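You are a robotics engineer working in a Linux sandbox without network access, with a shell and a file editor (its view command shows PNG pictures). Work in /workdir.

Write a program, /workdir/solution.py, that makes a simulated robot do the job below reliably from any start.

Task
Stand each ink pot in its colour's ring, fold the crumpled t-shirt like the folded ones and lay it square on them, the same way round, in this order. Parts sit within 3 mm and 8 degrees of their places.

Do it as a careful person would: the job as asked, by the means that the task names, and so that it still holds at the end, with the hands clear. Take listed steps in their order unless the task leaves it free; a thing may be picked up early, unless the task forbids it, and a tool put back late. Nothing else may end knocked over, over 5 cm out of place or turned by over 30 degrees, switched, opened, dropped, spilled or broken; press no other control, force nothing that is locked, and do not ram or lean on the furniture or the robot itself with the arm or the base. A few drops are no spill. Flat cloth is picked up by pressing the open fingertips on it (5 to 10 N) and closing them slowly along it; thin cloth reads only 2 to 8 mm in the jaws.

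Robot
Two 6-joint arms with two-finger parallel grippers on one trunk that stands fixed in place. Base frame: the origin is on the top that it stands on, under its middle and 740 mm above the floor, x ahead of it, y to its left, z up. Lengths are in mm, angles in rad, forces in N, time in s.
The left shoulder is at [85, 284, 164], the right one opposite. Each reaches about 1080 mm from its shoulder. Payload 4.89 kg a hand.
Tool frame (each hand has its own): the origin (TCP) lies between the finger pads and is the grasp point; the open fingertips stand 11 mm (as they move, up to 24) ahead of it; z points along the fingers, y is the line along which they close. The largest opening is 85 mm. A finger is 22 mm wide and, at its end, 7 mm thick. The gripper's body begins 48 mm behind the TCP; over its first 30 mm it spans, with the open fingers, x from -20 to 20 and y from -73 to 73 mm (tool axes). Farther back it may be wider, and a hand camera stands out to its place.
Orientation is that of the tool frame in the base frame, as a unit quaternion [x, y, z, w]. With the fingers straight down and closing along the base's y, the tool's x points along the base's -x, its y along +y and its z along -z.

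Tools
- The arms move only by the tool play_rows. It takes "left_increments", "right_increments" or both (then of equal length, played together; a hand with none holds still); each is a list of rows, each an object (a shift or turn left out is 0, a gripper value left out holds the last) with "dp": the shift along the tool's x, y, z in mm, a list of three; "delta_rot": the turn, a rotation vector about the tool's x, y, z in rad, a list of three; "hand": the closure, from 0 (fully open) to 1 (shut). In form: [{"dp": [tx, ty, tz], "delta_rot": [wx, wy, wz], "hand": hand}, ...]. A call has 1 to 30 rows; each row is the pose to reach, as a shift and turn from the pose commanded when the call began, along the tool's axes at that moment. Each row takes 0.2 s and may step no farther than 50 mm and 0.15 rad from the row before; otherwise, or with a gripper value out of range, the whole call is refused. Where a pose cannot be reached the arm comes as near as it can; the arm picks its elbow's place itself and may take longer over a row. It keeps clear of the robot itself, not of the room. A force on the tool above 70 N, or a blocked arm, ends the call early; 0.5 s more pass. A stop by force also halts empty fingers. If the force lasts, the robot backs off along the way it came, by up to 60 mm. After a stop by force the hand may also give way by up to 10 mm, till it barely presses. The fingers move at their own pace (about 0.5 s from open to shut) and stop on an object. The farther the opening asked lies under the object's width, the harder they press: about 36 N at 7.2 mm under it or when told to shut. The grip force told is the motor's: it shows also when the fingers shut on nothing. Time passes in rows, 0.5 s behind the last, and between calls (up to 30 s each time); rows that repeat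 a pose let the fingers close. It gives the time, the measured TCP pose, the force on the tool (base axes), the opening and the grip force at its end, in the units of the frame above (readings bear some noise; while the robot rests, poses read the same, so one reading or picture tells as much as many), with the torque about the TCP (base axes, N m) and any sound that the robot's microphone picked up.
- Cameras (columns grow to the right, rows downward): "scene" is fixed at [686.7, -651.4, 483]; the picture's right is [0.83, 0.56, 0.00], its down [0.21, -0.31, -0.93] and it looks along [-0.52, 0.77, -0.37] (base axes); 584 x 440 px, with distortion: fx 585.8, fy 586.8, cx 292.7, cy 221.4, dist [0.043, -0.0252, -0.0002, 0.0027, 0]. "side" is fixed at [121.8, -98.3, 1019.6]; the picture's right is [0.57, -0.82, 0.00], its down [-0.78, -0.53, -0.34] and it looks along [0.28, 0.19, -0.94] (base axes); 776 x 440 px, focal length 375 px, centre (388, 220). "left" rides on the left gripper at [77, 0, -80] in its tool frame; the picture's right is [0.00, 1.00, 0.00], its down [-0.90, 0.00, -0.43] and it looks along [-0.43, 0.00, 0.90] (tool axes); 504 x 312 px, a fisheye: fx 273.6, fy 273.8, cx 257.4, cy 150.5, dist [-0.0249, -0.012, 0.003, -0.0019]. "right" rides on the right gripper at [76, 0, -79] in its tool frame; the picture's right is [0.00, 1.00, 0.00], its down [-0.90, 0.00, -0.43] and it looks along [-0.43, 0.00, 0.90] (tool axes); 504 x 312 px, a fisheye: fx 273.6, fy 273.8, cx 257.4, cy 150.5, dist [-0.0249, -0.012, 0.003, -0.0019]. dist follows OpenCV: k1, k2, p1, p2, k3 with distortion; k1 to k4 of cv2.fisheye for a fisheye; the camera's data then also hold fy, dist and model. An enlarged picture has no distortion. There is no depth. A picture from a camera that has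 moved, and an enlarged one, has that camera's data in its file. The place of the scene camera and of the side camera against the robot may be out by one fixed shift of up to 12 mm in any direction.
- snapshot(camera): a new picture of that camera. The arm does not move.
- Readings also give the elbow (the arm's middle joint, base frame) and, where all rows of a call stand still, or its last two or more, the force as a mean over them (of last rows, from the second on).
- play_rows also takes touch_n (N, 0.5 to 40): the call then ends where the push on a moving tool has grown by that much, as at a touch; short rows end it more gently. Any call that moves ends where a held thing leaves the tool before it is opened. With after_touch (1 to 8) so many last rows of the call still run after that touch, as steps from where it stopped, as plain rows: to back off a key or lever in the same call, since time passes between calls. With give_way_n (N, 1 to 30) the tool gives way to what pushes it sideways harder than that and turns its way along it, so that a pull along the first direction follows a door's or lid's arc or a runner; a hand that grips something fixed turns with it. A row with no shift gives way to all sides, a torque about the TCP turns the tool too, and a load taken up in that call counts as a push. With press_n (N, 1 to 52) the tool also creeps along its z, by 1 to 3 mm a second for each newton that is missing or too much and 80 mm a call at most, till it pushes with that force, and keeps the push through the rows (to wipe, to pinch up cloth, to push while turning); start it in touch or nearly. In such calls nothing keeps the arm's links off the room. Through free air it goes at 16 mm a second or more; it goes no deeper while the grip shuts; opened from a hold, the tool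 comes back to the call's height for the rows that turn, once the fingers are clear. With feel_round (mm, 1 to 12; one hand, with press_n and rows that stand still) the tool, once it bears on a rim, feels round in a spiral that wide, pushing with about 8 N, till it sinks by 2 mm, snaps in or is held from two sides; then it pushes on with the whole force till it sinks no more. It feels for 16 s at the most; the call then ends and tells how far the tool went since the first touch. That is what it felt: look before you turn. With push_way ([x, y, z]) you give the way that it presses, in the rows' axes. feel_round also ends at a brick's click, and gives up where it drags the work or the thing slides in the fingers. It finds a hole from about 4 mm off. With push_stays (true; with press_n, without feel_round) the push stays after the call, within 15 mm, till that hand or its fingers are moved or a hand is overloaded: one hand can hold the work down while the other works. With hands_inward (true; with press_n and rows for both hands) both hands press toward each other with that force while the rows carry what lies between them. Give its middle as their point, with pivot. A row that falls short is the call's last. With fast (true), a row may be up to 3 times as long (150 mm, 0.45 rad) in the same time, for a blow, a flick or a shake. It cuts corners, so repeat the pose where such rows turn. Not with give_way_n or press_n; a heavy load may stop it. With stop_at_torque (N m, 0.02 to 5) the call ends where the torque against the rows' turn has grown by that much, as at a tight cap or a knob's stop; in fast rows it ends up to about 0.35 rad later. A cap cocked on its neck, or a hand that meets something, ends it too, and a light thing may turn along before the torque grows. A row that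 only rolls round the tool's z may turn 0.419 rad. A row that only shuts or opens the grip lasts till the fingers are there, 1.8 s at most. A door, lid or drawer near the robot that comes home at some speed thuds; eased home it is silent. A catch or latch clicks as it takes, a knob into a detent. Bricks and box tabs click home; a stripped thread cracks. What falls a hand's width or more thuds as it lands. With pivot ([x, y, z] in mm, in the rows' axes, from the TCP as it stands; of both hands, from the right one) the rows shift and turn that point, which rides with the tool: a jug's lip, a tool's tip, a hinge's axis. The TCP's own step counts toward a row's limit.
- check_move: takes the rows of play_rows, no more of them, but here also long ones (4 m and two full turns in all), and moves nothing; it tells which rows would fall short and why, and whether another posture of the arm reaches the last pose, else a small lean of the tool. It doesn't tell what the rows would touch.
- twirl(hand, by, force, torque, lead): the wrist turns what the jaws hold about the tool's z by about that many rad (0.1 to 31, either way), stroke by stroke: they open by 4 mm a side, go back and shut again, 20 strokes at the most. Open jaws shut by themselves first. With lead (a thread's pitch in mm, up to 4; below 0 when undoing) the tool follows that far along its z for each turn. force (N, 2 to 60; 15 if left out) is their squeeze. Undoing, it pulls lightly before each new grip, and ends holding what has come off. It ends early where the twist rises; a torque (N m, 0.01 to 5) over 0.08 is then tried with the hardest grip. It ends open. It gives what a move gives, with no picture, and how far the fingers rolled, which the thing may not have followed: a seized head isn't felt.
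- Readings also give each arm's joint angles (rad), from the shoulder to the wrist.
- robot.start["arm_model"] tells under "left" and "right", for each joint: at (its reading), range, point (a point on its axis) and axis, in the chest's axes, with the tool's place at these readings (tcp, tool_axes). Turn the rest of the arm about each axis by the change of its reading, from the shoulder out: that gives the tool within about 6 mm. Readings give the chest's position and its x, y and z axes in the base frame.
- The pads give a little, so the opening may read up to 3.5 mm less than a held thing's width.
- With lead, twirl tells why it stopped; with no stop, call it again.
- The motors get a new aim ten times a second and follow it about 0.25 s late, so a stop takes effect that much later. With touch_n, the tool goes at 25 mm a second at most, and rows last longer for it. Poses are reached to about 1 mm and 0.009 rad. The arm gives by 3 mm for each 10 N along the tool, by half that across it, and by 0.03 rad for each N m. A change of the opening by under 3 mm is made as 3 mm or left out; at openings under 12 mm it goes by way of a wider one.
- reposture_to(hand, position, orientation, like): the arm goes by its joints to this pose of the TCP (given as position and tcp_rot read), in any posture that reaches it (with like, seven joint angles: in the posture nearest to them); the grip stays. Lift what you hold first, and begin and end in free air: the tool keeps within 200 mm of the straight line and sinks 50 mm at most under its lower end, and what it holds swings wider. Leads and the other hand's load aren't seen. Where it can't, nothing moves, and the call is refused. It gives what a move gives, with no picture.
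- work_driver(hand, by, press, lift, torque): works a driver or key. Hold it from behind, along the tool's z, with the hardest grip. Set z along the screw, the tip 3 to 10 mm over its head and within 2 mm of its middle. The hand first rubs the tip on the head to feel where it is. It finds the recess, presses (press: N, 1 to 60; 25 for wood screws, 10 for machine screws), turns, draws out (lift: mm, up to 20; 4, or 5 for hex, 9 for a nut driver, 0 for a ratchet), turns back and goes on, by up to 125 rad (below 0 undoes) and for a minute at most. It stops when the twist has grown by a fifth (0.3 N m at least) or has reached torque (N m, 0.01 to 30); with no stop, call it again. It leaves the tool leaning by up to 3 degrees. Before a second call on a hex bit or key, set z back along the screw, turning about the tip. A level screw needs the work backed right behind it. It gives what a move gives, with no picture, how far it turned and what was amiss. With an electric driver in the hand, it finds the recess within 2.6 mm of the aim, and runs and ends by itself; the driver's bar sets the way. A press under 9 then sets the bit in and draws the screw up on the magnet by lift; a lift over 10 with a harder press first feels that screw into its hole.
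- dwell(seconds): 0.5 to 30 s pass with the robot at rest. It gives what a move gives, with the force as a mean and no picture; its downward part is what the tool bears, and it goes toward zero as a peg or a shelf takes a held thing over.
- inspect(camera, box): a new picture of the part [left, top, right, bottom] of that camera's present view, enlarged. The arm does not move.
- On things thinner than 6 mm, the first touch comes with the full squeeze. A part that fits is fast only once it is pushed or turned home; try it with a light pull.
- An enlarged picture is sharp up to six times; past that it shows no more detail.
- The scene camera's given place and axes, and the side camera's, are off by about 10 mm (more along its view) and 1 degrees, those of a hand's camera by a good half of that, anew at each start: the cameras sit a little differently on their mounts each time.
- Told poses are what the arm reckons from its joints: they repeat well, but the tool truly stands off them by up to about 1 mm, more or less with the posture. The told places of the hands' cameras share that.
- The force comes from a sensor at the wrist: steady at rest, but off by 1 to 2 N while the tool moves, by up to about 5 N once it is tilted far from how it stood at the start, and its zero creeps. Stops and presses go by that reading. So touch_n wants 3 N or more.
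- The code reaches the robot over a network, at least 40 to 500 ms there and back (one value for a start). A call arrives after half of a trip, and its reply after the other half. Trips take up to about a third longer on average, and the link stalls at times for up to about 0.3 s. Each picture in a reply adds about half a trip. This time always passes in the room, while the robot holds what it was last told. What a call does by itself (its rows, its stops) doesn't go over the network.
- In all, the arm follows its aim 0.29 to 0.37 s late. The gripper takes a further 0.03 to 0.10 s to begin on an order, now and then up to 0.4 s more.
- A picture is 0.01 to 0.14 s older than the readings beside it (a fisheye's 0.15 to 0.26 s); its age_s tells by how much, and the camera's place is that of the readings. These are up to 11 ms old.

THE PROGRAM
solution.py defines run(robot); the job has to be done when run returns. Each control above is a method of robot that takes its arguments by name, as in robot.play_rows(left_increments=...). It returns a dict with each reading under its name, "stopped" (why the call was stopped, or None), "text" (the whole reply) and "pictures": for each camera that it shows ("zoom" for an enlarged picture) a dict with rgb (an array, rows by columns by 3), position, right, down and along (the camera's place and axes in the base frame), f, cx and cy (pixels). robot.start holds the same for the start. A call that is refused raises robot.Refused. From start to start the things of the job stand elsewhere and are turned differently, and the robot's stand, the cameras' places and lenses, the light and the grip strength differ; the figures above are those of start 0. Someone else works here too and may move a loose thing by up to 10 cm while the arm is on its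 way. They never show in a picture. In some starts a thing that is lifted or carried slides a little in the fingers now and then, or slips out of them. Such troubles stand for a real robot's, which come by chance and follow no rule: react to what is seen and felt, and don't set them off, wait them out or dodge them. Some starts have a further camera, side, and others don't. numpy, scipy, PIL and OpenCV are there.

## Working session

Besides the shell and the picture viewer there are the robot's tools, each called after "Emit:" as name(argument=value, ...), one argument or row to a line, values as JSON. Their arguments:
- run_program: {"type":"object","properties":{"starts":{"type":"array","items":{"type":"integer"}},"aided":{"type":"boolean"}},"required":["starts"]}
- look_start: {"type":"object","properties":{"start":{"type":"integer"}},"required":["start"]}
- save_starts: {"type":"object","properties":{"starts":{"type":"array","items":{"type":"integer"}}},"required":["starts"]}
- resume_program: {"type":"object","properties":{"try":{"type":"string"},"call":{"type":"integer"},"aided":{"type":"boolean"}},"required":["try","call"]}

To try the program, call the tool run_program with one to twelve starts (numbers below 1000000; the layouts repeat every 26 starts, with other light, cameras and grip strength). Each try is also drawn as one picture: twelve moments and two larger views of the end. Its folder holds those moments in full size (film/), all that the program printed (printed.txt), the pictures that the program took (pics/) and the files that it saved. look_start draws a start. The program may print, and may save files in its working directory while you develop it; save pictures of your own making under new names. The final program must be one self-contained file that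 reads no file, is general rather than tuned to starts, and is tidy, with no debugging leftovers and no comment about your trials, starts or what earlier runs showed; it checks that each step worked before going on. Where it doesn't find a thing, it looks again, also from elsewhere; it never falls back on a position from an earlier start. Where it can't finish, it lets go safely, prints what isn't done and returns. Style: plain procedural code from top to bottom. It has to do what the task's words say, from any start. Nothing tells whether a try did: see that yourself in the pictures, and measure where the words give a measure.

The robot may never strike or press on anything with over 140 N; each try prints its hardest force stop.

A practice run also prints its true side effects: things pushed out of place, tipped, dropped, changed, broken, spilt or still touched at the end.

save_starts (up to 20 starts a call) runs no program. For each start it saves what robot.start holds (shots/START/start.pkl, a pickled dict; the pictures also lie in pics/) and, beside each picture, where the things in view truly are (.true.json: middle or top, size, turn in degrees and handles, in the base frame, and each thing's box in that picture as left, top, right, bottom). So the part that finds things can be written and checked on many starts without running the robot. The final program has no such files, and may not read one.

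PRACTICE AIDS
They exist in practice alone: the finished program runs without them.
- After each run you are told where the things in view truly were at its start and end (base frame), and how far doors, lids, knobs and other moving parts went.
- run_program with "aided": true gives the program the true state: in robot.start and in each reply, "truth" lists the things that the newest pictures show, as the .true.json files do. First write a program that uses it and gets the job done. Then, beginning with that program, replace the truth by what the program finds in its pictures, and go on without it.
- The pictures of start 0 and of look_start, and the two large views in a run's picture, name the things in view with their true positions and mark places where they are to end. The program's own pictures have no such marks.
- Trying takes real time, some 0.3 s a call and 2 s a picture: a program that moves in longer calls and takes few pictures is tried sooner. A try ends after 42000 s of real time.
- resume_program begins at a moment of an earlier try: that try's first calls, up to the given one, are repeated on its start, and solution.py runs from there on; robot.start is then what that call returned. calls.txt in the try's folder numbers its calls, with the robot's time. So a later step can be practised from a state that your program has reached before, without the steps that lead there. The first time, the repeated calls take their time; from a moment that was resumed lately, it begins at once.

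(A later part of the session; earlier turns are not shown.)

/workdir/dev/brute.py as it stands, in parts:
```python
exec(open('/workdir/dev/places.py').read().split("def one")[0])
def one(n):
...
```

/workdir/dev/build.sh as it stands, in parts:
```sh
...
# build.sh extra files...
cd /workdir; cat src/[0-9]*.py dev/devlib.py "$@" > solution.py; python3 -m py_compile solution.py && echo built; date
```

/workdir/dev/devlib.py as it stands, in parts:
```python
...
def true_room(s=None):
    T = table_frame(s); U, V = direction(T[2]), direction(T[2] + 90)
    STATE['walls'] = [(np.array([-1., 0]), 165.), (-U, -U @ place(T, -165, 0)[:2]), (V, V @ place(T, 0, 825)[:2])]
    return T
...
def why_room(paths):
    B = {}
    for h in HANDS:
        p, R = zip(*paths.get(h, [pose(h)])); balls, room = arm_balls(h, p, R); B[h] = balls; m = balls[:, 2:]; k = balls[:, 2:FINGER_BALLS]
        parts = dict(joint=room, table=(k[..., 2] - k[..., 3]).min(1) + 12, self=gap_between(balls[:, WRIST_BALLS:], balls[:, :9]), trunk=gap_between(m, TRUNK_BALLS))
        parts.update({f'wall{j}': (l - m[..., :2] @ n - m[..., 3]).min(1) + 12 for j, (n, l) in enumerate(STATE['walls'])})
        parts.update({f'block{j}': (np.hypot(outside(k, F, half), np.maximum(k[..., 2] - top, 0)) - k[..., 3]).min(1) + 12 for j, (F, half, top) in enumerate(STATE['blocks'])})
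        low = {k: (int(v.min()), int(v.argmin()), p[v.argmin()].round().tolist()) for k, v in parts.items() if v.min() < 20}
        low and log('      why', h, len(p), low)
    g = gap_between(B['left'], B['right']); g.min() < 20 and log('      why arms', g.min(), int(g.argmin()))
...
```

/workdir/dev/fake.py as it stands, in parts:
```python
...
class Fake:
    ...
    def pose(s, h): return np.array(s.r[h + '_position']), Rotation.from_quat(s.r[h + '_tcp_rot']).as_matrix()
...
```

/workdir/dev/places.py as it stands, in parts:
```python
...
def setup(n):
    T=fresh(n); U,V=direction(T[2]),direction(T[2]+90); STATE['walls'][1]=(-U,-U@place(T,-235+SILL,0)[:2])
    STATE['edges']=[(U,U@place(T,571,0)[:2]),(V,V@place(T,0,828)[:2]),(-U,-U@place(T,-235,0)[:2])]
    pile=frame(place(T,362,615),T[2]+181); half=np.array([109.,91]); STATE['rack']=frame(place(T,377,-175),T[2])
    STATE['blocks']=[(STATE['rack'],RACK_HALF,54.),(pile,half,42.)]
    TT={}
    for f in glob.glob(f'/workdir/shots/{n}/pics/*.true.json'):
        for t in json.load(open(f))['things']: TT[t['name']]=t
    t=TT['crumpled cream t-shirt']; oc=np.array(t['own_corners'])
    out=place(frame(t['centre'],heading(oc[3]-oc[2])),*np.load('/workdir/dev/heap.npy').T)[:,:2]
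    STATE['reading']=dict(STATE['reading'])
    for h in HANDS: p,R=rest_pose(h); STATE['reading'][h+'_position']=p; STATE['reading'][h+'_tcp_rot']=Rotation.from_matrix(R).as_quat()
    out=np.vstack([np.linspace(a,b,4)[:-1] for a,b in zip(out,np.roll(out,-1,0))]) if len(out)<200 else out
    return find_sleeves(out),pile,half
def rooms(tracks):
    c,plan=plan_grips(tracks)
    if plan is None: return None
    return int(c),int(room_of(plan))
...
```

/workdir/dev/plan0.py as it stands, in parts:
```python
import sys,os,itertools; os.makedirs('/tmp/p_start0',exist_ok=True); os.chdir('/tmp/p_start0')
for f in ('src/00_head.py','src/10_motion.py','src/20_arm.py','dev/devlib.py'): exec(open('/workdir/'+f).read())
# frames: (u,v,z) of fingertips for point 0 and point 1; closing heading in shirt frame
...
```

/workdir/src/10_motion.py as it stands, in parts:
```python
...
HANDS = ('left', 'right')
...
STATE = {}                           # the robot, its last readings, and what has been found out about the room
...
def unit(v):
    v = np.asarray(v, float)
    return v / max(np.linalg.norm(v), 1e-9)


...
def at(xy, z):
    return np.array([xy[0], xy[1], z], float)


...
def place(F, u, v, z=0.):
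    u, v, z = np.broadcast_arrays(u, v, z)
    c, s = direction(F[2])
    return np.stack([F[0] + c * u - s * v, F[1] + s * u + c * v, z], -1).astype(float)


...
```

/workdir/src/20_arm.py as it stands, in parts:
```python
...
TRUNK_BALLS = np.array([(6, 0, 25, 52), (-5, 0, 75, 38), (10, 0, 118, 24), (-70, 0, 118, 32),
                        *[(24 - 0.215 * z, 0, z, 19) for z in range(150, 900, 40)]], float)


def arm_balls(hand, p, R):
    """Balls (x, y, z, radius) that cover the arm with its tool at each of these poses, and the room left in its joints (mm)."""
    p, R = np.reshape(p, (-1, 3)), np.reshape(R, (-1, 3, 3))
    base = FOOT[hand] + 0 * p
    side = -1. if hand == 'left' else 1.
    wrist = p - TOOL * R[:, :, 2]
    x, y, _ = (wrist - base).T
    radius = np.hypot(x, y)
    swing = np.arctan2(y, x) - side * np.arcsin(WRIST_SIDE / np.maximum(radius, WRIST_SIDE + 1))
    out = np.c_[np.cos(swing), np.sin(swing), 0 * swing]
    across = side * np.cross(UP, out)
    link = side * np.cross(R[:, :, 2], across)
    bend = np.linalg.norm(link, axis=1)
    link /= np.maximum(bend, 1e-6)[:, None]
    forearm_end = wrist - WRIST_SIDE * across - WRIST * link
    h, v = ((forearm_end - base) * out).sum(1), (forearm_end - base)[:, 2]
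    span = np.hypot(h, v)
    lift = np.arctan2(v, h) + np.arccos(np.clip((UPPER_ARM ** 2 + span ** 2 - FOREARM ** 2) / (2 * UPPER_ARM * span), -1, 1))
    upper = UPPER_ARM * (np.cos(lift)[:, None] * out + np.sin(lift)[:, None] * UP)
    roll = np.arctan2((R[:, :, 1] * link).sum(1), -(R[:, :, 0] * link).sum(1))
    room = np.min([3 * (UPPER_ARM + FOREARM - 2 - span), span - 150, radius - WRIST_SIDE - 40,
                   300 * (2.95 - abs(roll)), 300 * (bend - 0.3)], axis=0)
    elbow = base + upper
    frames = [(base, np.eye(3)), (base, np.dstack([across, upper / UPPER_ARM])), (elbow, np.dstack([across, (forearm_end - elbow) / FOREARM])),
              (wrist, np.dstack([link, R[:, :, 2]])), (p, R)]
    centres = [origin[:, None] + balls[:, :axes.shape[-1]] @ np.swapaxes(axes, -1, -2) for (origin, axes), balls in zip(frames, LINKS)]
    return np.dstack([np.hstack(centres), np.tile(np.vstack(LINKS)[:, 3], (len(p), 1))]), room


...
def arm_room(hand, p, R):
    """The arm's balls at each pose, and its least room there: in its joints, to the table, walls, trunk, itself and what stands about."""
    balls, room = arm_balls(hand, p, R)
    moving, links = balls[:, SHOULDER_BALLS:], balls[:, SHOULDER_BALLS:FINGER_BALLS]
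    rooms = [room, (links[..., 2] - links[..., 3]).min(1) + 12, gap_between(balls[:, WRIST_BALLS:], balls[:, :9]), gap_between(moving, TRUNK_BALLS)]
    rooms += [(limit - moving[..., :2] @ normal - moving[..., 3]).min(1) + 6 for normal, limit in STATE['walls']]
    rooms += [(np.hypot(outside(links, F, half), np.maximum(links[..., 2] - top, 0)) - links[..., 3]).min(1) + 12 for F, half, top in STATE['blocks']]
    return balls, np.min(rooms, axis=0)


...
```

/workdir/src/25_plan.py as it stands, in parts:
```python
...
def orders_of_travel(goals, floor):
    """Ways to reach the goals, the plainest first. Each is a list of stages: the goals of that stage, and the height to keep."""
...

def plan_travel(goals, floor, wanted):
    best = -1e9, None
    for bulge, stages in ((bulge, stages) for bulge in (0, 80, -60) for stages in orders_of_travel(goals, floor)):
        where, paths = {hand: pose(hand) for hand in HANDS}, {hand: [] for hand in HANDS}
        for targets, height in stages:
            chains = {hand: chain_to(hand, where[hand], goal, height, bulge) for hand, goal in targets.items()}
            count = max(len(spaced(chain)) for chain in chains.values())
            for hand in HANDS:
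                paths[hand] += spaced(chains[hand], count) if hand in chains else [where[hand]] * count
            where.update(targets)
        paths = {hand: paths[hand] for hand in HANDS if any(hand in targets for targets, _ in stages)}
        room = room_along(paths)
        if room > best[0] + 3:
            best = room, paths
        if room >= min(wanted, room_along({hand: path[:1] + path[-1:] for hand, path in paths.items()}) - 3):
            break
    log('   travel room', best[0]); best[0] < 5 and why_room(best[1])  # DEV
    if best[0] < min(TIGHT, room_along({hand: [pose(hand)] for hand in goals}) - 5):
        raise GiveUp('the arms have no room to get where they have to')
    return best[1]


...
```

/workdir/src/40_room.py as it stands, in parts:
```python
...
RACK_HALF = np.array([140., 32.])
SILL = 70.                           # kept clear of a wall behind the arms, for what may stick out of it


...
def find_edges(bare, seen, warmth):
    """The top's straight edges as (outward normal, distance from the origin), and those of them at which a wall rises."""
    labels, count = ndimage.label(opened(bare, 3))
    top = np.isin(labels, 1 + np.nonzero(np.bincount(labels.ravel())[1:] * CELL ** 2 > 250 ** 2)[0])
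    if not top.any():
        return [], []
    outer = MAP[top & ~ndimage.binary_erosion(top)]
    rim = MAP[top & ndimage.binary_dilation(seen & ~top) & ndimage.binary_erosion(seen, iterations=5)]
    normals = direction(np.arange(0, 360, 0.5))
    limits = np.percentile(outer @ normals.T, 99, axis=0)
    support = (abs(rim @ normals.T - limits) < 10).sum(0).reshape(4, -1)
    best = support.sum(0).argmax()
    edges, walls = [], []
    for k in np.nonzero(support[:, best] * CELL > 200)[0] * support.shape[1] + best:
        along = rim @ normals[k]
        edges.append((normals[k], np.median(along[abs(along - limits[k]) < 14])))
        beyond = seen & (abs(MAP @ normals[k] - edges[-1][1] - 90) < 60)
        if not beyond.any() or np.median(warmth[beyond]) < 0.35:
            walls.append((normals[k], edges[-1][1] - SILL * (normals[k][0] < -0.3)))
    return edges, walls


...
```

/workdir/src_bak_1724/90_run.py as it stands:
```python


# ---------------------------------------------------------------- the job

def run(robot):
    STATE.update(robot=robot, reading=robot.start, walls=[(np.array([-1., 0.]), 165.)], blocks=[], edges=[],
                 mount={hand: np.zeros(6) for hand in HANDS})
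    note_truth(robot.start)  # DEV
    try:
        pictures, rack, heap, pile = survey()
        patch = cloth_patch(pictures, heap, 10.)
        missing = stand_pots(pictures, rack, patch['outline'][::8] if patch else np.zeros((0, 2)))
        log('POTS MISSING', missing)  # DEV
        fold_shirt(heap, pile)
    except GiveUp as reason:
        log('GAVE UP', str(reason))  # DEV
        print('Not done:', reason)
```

View /workdir/view/a.png

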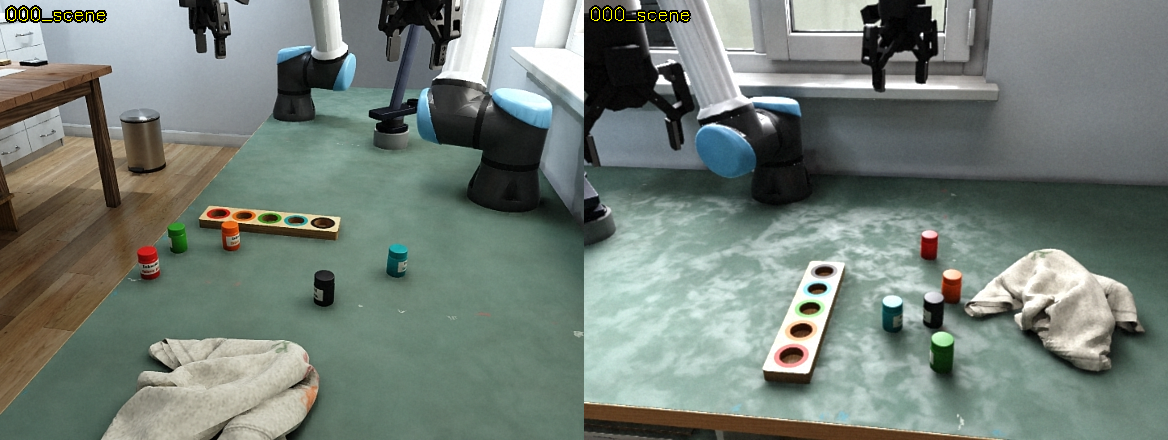

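```bash
cd /workdir && export OMP_NUM_THREADS=1; python3 - <<'EOF'
p='src/20_arm.py'; s=open(p).read()
s=s.replace("""    rooms += [(limit - moving[..., :2] @ normal - moving[..., 3]).min(1) + 6 for normal, limit in STATE['walls']]
""","""    for normal, limit in STATE['walls']:
        gap = limit - moving[..., :2] @ normal
        if normal[0] < -0.3:
            gap = np.minimum(gap - 25, np.hypot(np.maximum(gap - SILL_DEPTH, 0), np.maximum(abs(moving[..., 2] - SILL_HEIGHT) - 25, 0)))
        rooms.append((gap - moving[..., 3]).min(1) + 6)
""")
s=s.replace("""

def arm_balls(""","""SILL_DEPTH, SILL_HEIGHT = 72., 222.  # the window sill that sticks out of the wall behind the arms


def arm_balls(""",1).replace("], float)\nSILL_DEPTH","], float)\nSILL_DEPTH")
open(p,'w').write(s)
p='src/40_room.py'; s=open(p).read()
s=s.replace("SILL = 70.                           # kept clear of a wall behind the arms, for what may stick out of it\n","")
s=s.replace("walls.append((normals[k], edges[-1][1] - SILL * (normals[k][0] < -0.3)))","walls.append(edges[-1])")
open(p,'w').write(s)
p='src/90_run.py'; s=open(p).read()
s=s.replace("165.)]","235.)]")
open(p,'w').write(s)
p='src/25_plan.py'; s=open(p).read()
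s=s.replace('''def plan_travel(goals, floor, wanted):
    best = -1e9, None
    for bulge, stages in ((bulge, stages) for bulge in (0, 80, -60) for stages in orders_of_travel(goals, floor)):
''','''def parted(poses, gap):
    """Poses of both hands, each moved by `gap` away from the other."""
    away = at(unit(unit((poses['left'][0] - poses['right'][0])[:2]) + [0, 1]), 0)
    return {hand: (poses[hand][0] + side * gap * away, poses[hand][1]) for hand, side in zip(HANDS, (1, -1))}


def ways_of_travel(goals, floor):
    """The orders of travel, then the same with wider arcs, and with the hands parting first or closing in at last."""
    for bulge in (0, 80, -60):
        yield from ((bulge, stages) for stages in orders_of_travel(goals, floor))
    for before, after in ((0, 60), (60, 0), (60, 60), (0, 120), (120, 0)) if len(goals) == 2 else ():
        first = [(parted({hand: pose(hand) for hand in HANDS}, before), floor)] * bool(before)
        yield from ((0, first + stages + [(goals, 0)] * bool(after)) for stages in orders_of_travel(parted(goals, after), floor))


def plan_travel(goals, floor, wanted):
    best = -1e9, None
    for bulge, stages in ways_of_travel(goals, floor):
''')
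open(p,'w').write(s)
p='dev/devlib.py'; s=open(p).read()
s=s.replace("STATE['walls'] = [(np.array([-1., 0]), 165.), (-U, -U @ place(T, -165, 0)[:2])","STATE['walls'] = [(np.array([-1., 0]), 235.), (-U, -U @ place(T, -235, 0)[:2])")
s=s.replace("(l - m[..., :2] @ n - m[..., 3]).min(1) + 12 for j","((lambda g: g if n[0] > -.3 else np.minimum(g - 25, np.hypot(np.maximum(g - 72, 0), np.maximum(abs(m[..., 2] - 222) - 25, 0))))(l - m[..., :2] @ n) - m[..., 3]).min(1) + 6 for j")
open(p,'w').write(s)
p='dev/places.py'; s=open(p).read()
s=s.replace("; STATE['walls'][1]=(-U,-U@place(T,-235+SILL,0)[:2])","")
open(p,'w').write(s)
EOF
sed -n 14,22p src/20_arm.py; python3 dev/places.py 0 7 17 20 23 5 3 22 9 1; dev/build.sh && (timeout 400 python3 dev/fake.py 3 9  > /tmp/f1.txt 2>&1 & timeout 400 python3 dev/fake.py 22 17 2 > /tmp/f2.txt 2>&1; wait; cat /tmp/f1.txt /tmp/f2.txt); for n in 3 9 22 17 2; do echo $n $(grep "travel room" /tmp/fake_start$n/log.txt | awk '{print int($3)}' | sort -n | head -4); done
```

```text
SHOULDER_BALLS, WRIST_BALLS, FINGER_BALLS = 2, 20, 29                                   # where these begin among an arm's balls
TRUNK_BALLS = np.array([(6, 0, 25, 52), (-5, 0, 75, 38), (10, 0, 118, 24), (-70, 0, 118, 32),
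                        *[(24 - 0.215 * z, 0, z, 19) for z in range(150, 900, 40)]], float)
SILL_DEPTH, SILL_HEIGHT = 72., 222.  # the window sill that sticks out of the wall behind the arms


def arm_balls(hand, p, R):
    """Balls (x, y, z, radius) that cover the arm with its tool at each of these poses, and the room left in its joints (mm)."""
    p, R = np.reshape(p, (-1, 3)), np.reshape(R, (-1, 3, 3))
0 [385.0, 110.0, 10.0] [340.0, 140.0, 80.0] [(24, 32), (91, 26), (55, 35), (0, 50), (37, 31), (135, 26)] 38
7 [385.0, 110.0, 10.0] [340.0, 140.0, 80.0] [(17, 32), (91, 26), (55, 35), (0, 50), (37, 31), (135, 26)] 38
17 [340.0, 95.0, 90.0] [340.0, 140.0, 80.0] [(156, 30), (41, 30), (55, 35), (0, 50), (37, 31), (135, 26)] 40
20 [385.0, 110.0, 10.0] [340.0, 140.0, 80.0] [(29, 32), (91, 26), (55, 35), (0, 50), (37, 31), (135, 26)] 37
23 [415.0, 95.0, 0.0] [340.0, 80.0, 80.0] [(10, 32), (50, 32), (40, 37), (0, 70), (43, 29), (98, 29)] 39
5 [355.0, 110.0, 0.0] [310.0, 110.0, -90.0] [(28, 38), (106, 27), (0, 56), (116, 24), (84, 33), (140, 26)] 28
3 [355.0, 20.0, 0.0] [310.0, 35.0, -90.0] [(39, 29), (80, 30), (0, 70), (54, 31), (86, 30), (115, 27)] 30
22 [280.0, 110.0, 10.0] [250.0, 170.0, 40.0] [(79, 31), (129, 31), (437, 13), (6, 29), (217, 19), (289, 22)] 20
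9 [520.0, 185.0, -50.0] [445.0, 215.0, -70.0] [(0, 32), (27, 30), (0, 58), (85, 26), (98, 23), (117, 31)] 68
1 GIVEUP
built
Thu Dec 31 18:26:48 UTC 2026
Done: the ink pots stand in their rings, and the t-shirt lies folded on the pile.
3 time 272.7 stage 6 cpu 48
Done: the ink pots stand in their rings, and the t-shirt lies folded on the pile.
9 time 246.9 stage 6 cpu 84
Stopped: the arms have no room to get where they have to. Not done: fold the t-shirt and lay it on the pile.
22 time 175.0 stage 2 cpu 32
Done: the ink pots stand in their rings, and the t-shirt lies folded on the pile.
17 time 252.4 stage 6 cpu 57
Stopped: the rings of the rack were not found. Not done: stand the ink pots in their rings; fold the t-shirt and lay it on the pile.
2 time 42.9 stage 0 cpu 11
3 10 13 23 24
9 15 24 26 27
22 -3 20 23 29
17 21 21 26 28
2 37 38 42 44
```

```bash
cd /workdir && ls && wc -l src/*.py dev/devlib.py && cat dev/build.sh dev/release.sh && cat dev/devlib.py
```

```text
__pycache__
dev
pics
queue
runs
shots
solution.py
src
src_bak_1724
src_old
start0
view
    5 src/00_head.py
  131 src/10_motion.py
   91 src/20_arm.py
  225 src/25_plan.py
  181 src/30_see.py
  113 src/40_room.py
  353 src/50_pots.py
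  161 src/60_cloth.py
  150 src/70_tracks.py
  198 src/80_shirt.py
   31 src/90_run.py
   85 dev/devlib.py
 1724 total
#!/bin/bash
# build.sh extra files...
cd /workdir; cat src/[0-9]*.py dev/devlib.py "$@" > solution.py; python3 -m py_compile solution.py && echo built; date
#!/bin/bash
# the clean, self-contained program
cd /workdir; cat src/[0-9]*.py | grep -v '# DEV$' > solution.py; python3 -m py_compile solution.py && python3 -m pyflakes solution.py 2>/dev/null; grep -nE '\b(log|tag|dev_[a-z]+|true_[a-z]+|why_room|note_[a-z]+)\(' solution.py | grep -v 'np\.log('; wc -l solution.py; date

import os, time, pickle, json, threading
START = int(os.getcwd().split('start')[-1].split('_')[0]) if 'start' in os.getcwd() else 0
T0 = time.time()
def fmt(x):
    if isinstance(x, dict): return {k: fmt(v) for k, v in x.items()}
    if isinstance(x, (list, tuple)): return [fmt(v) for v in x]
    return np.round(np.asarray(x, float), 1).tolist() if isinstance(x, (np.ndarray, np.floating, float)) else x
def log(*a):
    with open('log.txt', 'a') as f: print(*[fmt(x) for x in a], file=f)
def _bark():
    log('WATCHDOG'); os._exit(3)
_dog = threading.Timer(float(os.environ.get('DOG', 5400)), _bark); _dog.daemon = True; _dog.start()
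def log_call(paths, first, options):
    r = STATE['reading']; STATE['ncall'] = STATE.get('ncall', 0) + 1
    err = {h: np.linalg.norm(pose(h)[0]-paths[h][:first+30][-1][0]) for h in paths}
    log(f"  #{STATE['ncall']} t={r['time_s']} real={time.time()-T0:.0f} rows={len(next(iter(paths.values())))}", options or '',
        *[f"{h[0]}:{np.round(pose(h)[0]).astype(int).tolist()} e={err[h]:.0f} F={np.round(r[h+'_force'],1).tolist()} {r.get(h+'_torque') if options else ''} w={width(h)}" for h in paths], (r['stopped'] or '')[:80], r.get('sound') or '')
    if max(err.values()) > 10 and not options.get('press_n') and not options.get('touch_n'):
        log('  TEXT', r['text'][:200].replace('\n', ' | '), '...', r['text'][-400:].replace('\n', ' | '))
        pickle.dump((paths, {k: v for k, v in r.items() if k != 'pictures'}), open(f"short{STATE['ncall']}.pkl", 'wb'))
def note_truth(r):
    for t in r.get('truth') or []: STATE.setdefault('truth', {})[t['name']] = t
def note_picture(p, reply):
    STATE['ncall'] = STATE.get('ncall', 0) + 1; note_truth(reply)
    os.makedirs('my', exist_ok=True); STATE['nkeep'] = STATE.get('nkeep', 0) + 1
    n = f"my/{STATE['nkeep']:03d}_{STATE.get('tag', 'pic')}"
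    cv2.imwrite(n + '.png', p['rgb'][:, :, ::-1])
    pickle.dump((p, {k: v for k, v in STATE['reading'].items() if k not in ('pictures', 'arm_model')}, dict(STATE.get('truth', {}))), open(n + '.pkl', 'wb'))
    log('  pic', n, 'call', STATE['ncall'])
def tag(t): STATE['tag'] = t
def true_shirt(tag=''):
    t = STATE.get('truth', {}).get('crumpled cream t-shirt')
    if t: log(tag, 'TRUTH', {k: np.round(v).astype(int).tolist() if isinstance(v, list) else v for k, v in t.items() if k not in ('name', 'box', 'corners')})
def true_at(name):
    t = STATE.get('truth', {}).get(name)
    return None if t is None else np.array(t['centre'])
def dev_scene(t='mid', cam='scene'):
    r = STATE['robot'].snapshot(camera=cam); note_truth(r); STATE['ncall'] += 1
    os.makedirs('my', exist_ok=True); STATE['nkeep'] = STATE.get('nkeep', 0) + 1
    cv2.imwrite(f"my/{STATE['nkeep']:03d}_{t}.png", r['pictures'][cam]['rgb'][:, :, ::-1])
RACK_AT = {0:(377,-175,0),1:(285,-36,45),2:(532,211,45),3:(327,-325,0),5:(327,-225,0),9:(214,-107,45),11:(532,211,45),12:(567,246,45),14:(567,246,45),15:(532,211,45),16:(567,246,45),21:(532,211,45),22:(277,-175,0),23:(377,-275,0),24:(327,-225,0),25:(327,-225,0)}
def table_frame(s=None):
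    x, y, a = RACK_AT.get((START if s is None else s) % 26, RACK_AT[0])
    return frame(place(frame((x, y), -a), -377, 175), -a)
def true_room(s=None):
    T = table_frame(s); U, V = direction(T[2]), direction(T[2] + 90)
    STATE['walls'] = [(np.array([-1., 0]), 235.), (-U, -U @ place(T, -235, 0)[:2]), (V, V @ place(T, 0, 825)[:2])]
    return T
def variant():
    for f in ([] if 'V' in os.environ else sorted(os.listdir('/workdir/queue'))):
        try: os.rename('/workdir/queue/' + f, 'variant_' + f)
        except OSError: continue
        log('VARIANT', f, time.strftime('%H:%M:%S')); return f
    return os.environ.get('V', 'A')
def dev_pot(p):
    P = [np.array(t['centre']) for n, t in STATE.get('truth', {}).items() if n.endswith(' ink pot')]
    return None if p is None or not P else min((q[:2] - p for q in P), key=np.linalg.norm)
def dev_outline(p, patch, z):
    if patch is None: return
    im = p['rgb'][:, :, ::-1].copy(); im[p['clear'] == 0] //= 2
    for x, y in project(p, np.c_[patch['outline'], np.full(len(patch['outline']), z)])[::2]: cv2.circle(im, (int(round(x)), int(round(y))), 0, (255, 0, 255))
    cv2.imwrite(f"my/{STATE['nkeep']:03d}_{STATE.get('tag')}_o.jpg", im)
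def dev_keep(**kw):
    K = STATE.setdefault('kept', {}); K.update(kw)
    pickle.dump((dict(K), {k: v for k, v in STATE.items() if k in ('walls', 'blocks', 'edges', 'mount', 'rack', 'ncall', 'nkeep')}), open(f"keep{STATE['ncall']}.pkl", 'wb')); log('KEPT at call', STATE['ncall'])
def why_room(paths):
    B = {}
    for h in HANDS:
        p, R = zip(*paths.get(h, [pose(h)])); balls, room = arm_balls(h, p, R); B[h] = balls; m = balls[:, 2:]; k = balls[:, 2:FINGER_BALLS]
        parts = dict(joint=room, table=(k[..., 2] - k[..., 3]).min(1) + 12, self=gap_between(balls[:, WRIST_BALLS:], balls[:, :9]), trunk=gap_between(m, TRUNK_BALLS))
        parts.update({f'wall{j}': ((lambda g: g if n[0] > -.3 else np.minimum(g - 25, np.hypot(np.maximum(g - 72, 0), np.maximum(abs(m[..., 2] - 222) - 25, 0))))(l - m[..., :2] @ n) - m[..., 3]).min(1) + 6 for j, (n, l) in enumerate(STATE['walls'])})
        parts.update({f'block{j}': (np.hypot(outside(k, F, half), np.maximum(k[..., 2] - top, 0)) - k[..., 3]).min(1) + 12 for j, (F, half, top) in enumerate(STATE['blocks'])})
        low = {k: (int(v.min()), int(v.argmin()), p[v.argmin()].round().tolist()) for k, v in parts.items() if v.min() < 20}
        low and log('      why', h, len(p), low)
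    g = gap_between(B['left'], B['right']); g.min() < 20 and log('      why arms', g.min(), int(g.argmin()))
DEVOPT = dict(skip=set(), offsets={})
def dev_skip(what): return what in DEVOPT['skip']
def dev_offset(k): return np.array(DEVOPT['offsets'].pop(k, (0., 0.)))
def dev_end(pile):
    if not DEVOPT.get('end'): return
    cost, view = viewpoint('left', at(pile, 0), outward('left', pile), 330, 0)
    R = down(outward('left', pile), 32); p = at(pile, 55) - 260 * (R @ [-0.43, 0, 0.9]) - R @ [77., 0, -80]
    if room_alone('left', p, R)[0] > 10:
        travel_alone('left', (p, R)); tag('endside'); take('left', [130, 60, 380, 250])
```

```bash
cd /workdir && cat src/00_head.py src/10_motion.py src/90_run.py
```

```text
import cv2
import numpy as np
from scipy import ndimage, optimize
from scipy.spatial.transform import Rotation


# ---------------------------------------------------------------- poses and motion

HANDS = ('left', 'right')
UP = np.array([0., 0., 1.])
OPENING = 85.                        # mm between the pads when fully open
TIP = 24.                            # shut fingertips stand this far ahead of the TCP
STATE = {}                           # the robot, its last readings, and what has been found out about the room


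class GiveUp(Exception):
    """The job cannot go on."""


def unit(v):
    v = np.asarray(v, float)
    return v / max(np.linalg.norm(v), 1e-9)


def distance(a, b):
    """Distance as seen from above."""
    return float(np.hypot(a[0] - b[0], a[1] - b[1]))


def heading(v):
    return np.degrees(np.arctan2(v[1], v[0]))


def direction(degrees):
    return np.stack([np.cos(np.radians(degrees)), np.sin(np.radians(degrees))], -1)


def wrap(degrees):
    return (degrees + 180) % 360 - 180


def at(xy, z):
    return np.array([xy[0], xy[1], z], float)


def frame(origin, angle):
    """A flat frame: u runs along the heading `angle`, v to its left."""
    return np.r_[np.asarray(origin, float)[:2], angle]


def place(F, u, v, z=0.):
    u, v, z = np.broadcast_arrays(u, v, z)
    c, s = direction(F[2])
    return np.stack([F[0] + c * u - s * v, F[1] + s * u + c * v, z], -1).astype(float)


def local(F, points):
    c, s = direction(F[2])
    return (np.asarray(points, float)[..., :2] - F[:2]) @ np.array([[c, -s], [s, c]])


def spin(axis, degrees):
    return Rotation.from_rotvec(np.radians(degrees) * unit(axis)).as_matrix()


def down(yaw, pitch=0., roll=0.):
    """Fingers down, the camera on the side opposite to `yaw`; pitch swings the fingers toward `yaw`, roll to its left."""
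    return spin(UP, yaw) @ spin([0, 1, 0], -pitch) @ spin([1, 0, 0], roll) @ np.diag([-1., 1., -1.])


def angle_between(R1, R2):
    return float(np.arccos(np.clip((np.trace(R1.T @ R2) - 1) / 2, -1, 1)))


def between(a, b, t):
    turn = Rotation.from_matrix(a[1].T @ b[1]).as_rotvec()
    return a[0] + t * (b[0] - a[0]), a[1] @ Rotation.from_rotvec(t * turn).as_matrix()


def raised(pose_, height):
    return pose_[0] + height * UP, pose_[1]


def pose(hand):
    reading = STATE['reading']
    return np.array(reading[hand + '_position'], float), Rotation.from_quat(reading[hand + '_tcp_rot']).as_matrix()


def width(hand):
    return STATE['reading'][hand + '_width']


def play(paths, openings=None, **options):
    """Play rows (hand -> poses), with the jaws going to `openings` (hand -> mm, or a list with one entry a row).
    Returns why the hands did not get to the last row, or None."""
    count = len(next(iter(paths.values())))
    for first in range(0, count, 30):
        arguments = {}
        for hand, path in paths.items():
            p0, R0 = pose(hand)
            gaps = (openings or {}).get(hand)
            rows = []
            for (p, R), gap in list(zip(path, gaps if isinstance(gaps, list) else [gaps] * count))[first:first + 30]:
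                rows.append({'dp': (R0.T @ (p - p0)).tolist(), 'delta_rot': Rotation.from_matrix(R0.T @ R).as_rotvec().tolist()})
                if gap is not None:
                    rows[-1]['hand'] = float(np.clip(1 - gap / OPENING, 0, 1))
            arguments[hand + '_increments'] = rows
        STATE['reading'] = STATE['robot'].play_rows(**arguments, **options)
        log_call(paths, first, options)  # DEV
        if STATE['reading']['stopped']:
            return STATE['reading']['stopped']
        ends = [(pose(hand), path[:first + 30][-1]) for hand, path in paths.items()]
        if 'press_n' not in options and any(np.linalg.norm(a[0] - b[0]) > 10 or angle_between(a[1], b[1]) > 0.08 for a, b in ends):
            return 'the arm fell short'
    return None


def rows_through(routes, starts, step=48., turn=0.145):
    """Rows through waypoints (hand -> equally many poses), the hands in time with each other. step: mm a row, or one value a waypoint."""
    paths, now = {hand: [] for hand in routes}, dict(starts)
    for k, length in enumerate(np.broadcast_to(step, len(next(iter(routes.values()))))):
        count = int(np.ceil(max(max(np.linalg.norm(route[k][0] - now[hand][0]) / length, angle_between(now[hand][1], route[k][1]) / turn, 1)
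                                for hand, route in routes.items())))
        for hand, route in routes.items():
            paths[hand] += [between(now[hand], route[k], (i + 1) / count) for i in range(count)]
            now[hand] = route[k]
    return paths


def move(routes, step=48., openings=None, **options):
    starts = {hand: pose(hand) for hand in routes}
    return play(rows_through(routes, starts, step, 0.43 if options.get('fast') else 0.145), openings, **options)


def jaws(hands, opening):
    return move({hand: [pose(hand)] for hand in hands}, openings={hand: opening for hand in hands})


# ---------------------------------------------------------------- the job

def put_all_down():
    """Lower whatever the hands still hold till it bears, let go of it, and lift them clear."""
    holding = [hand for hand in HANDS if holds_cloth(hand) and STATE['reading'][hand + '_finger_force'] > 5]
    for hand in holding:
        p, R = pose(hand)
        move({hand: [(at(p, min(p[2], 110)), R), (at(p, GRIP_HEIGHT - 6), R)]}, touch_n=5)
    jaws(HANDS, 60)
    move({hand: [(at(pose(hand)[0], max(pose(hand)[0][2], LOOK_HEIGHT)), pose(hand)[1])] for hand in HANDS})


def run(robot):
    STATE.update({'robot': robot, 'reading': robot.start, 'walls': [(np.array([-1., 0.]), 235.)], 'blocks': [], 'edges': [],
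                  'mount': {hand: np.zeros(6) for hand in HANDS}, 'looked again': False})
    note_truth(robot.start)  # DEV
    left_to_do = ['stand the ink pots in their rings', 'fold the t-shirt and lay it on the pile']
    try:
        pictures, rack, heap, pile = survey()
        patch = cloth_patch(pictures, heap, 10.)
        stand_pots(pictures, rack, np.vstack([patch['outline'][::8], patch['points'][::150]]) if patch else np.zeros((0, 2)))
        left_to_do.pop(0)
        if dev_skip('shirt'): return  # DEV
        fold_shirt(heap, pile)
        print('Done: the ink pots stand in their rings, and the t-shirt lies folded on the pile.')
    except (GiveUp, robot.Refused) as reason:
        log('GAVE UP', str(reason))  # DEV
        print(f'Stopped: {reason}. Not done: {"; ".join(left_to_do)}.')
        put_all_down()
```

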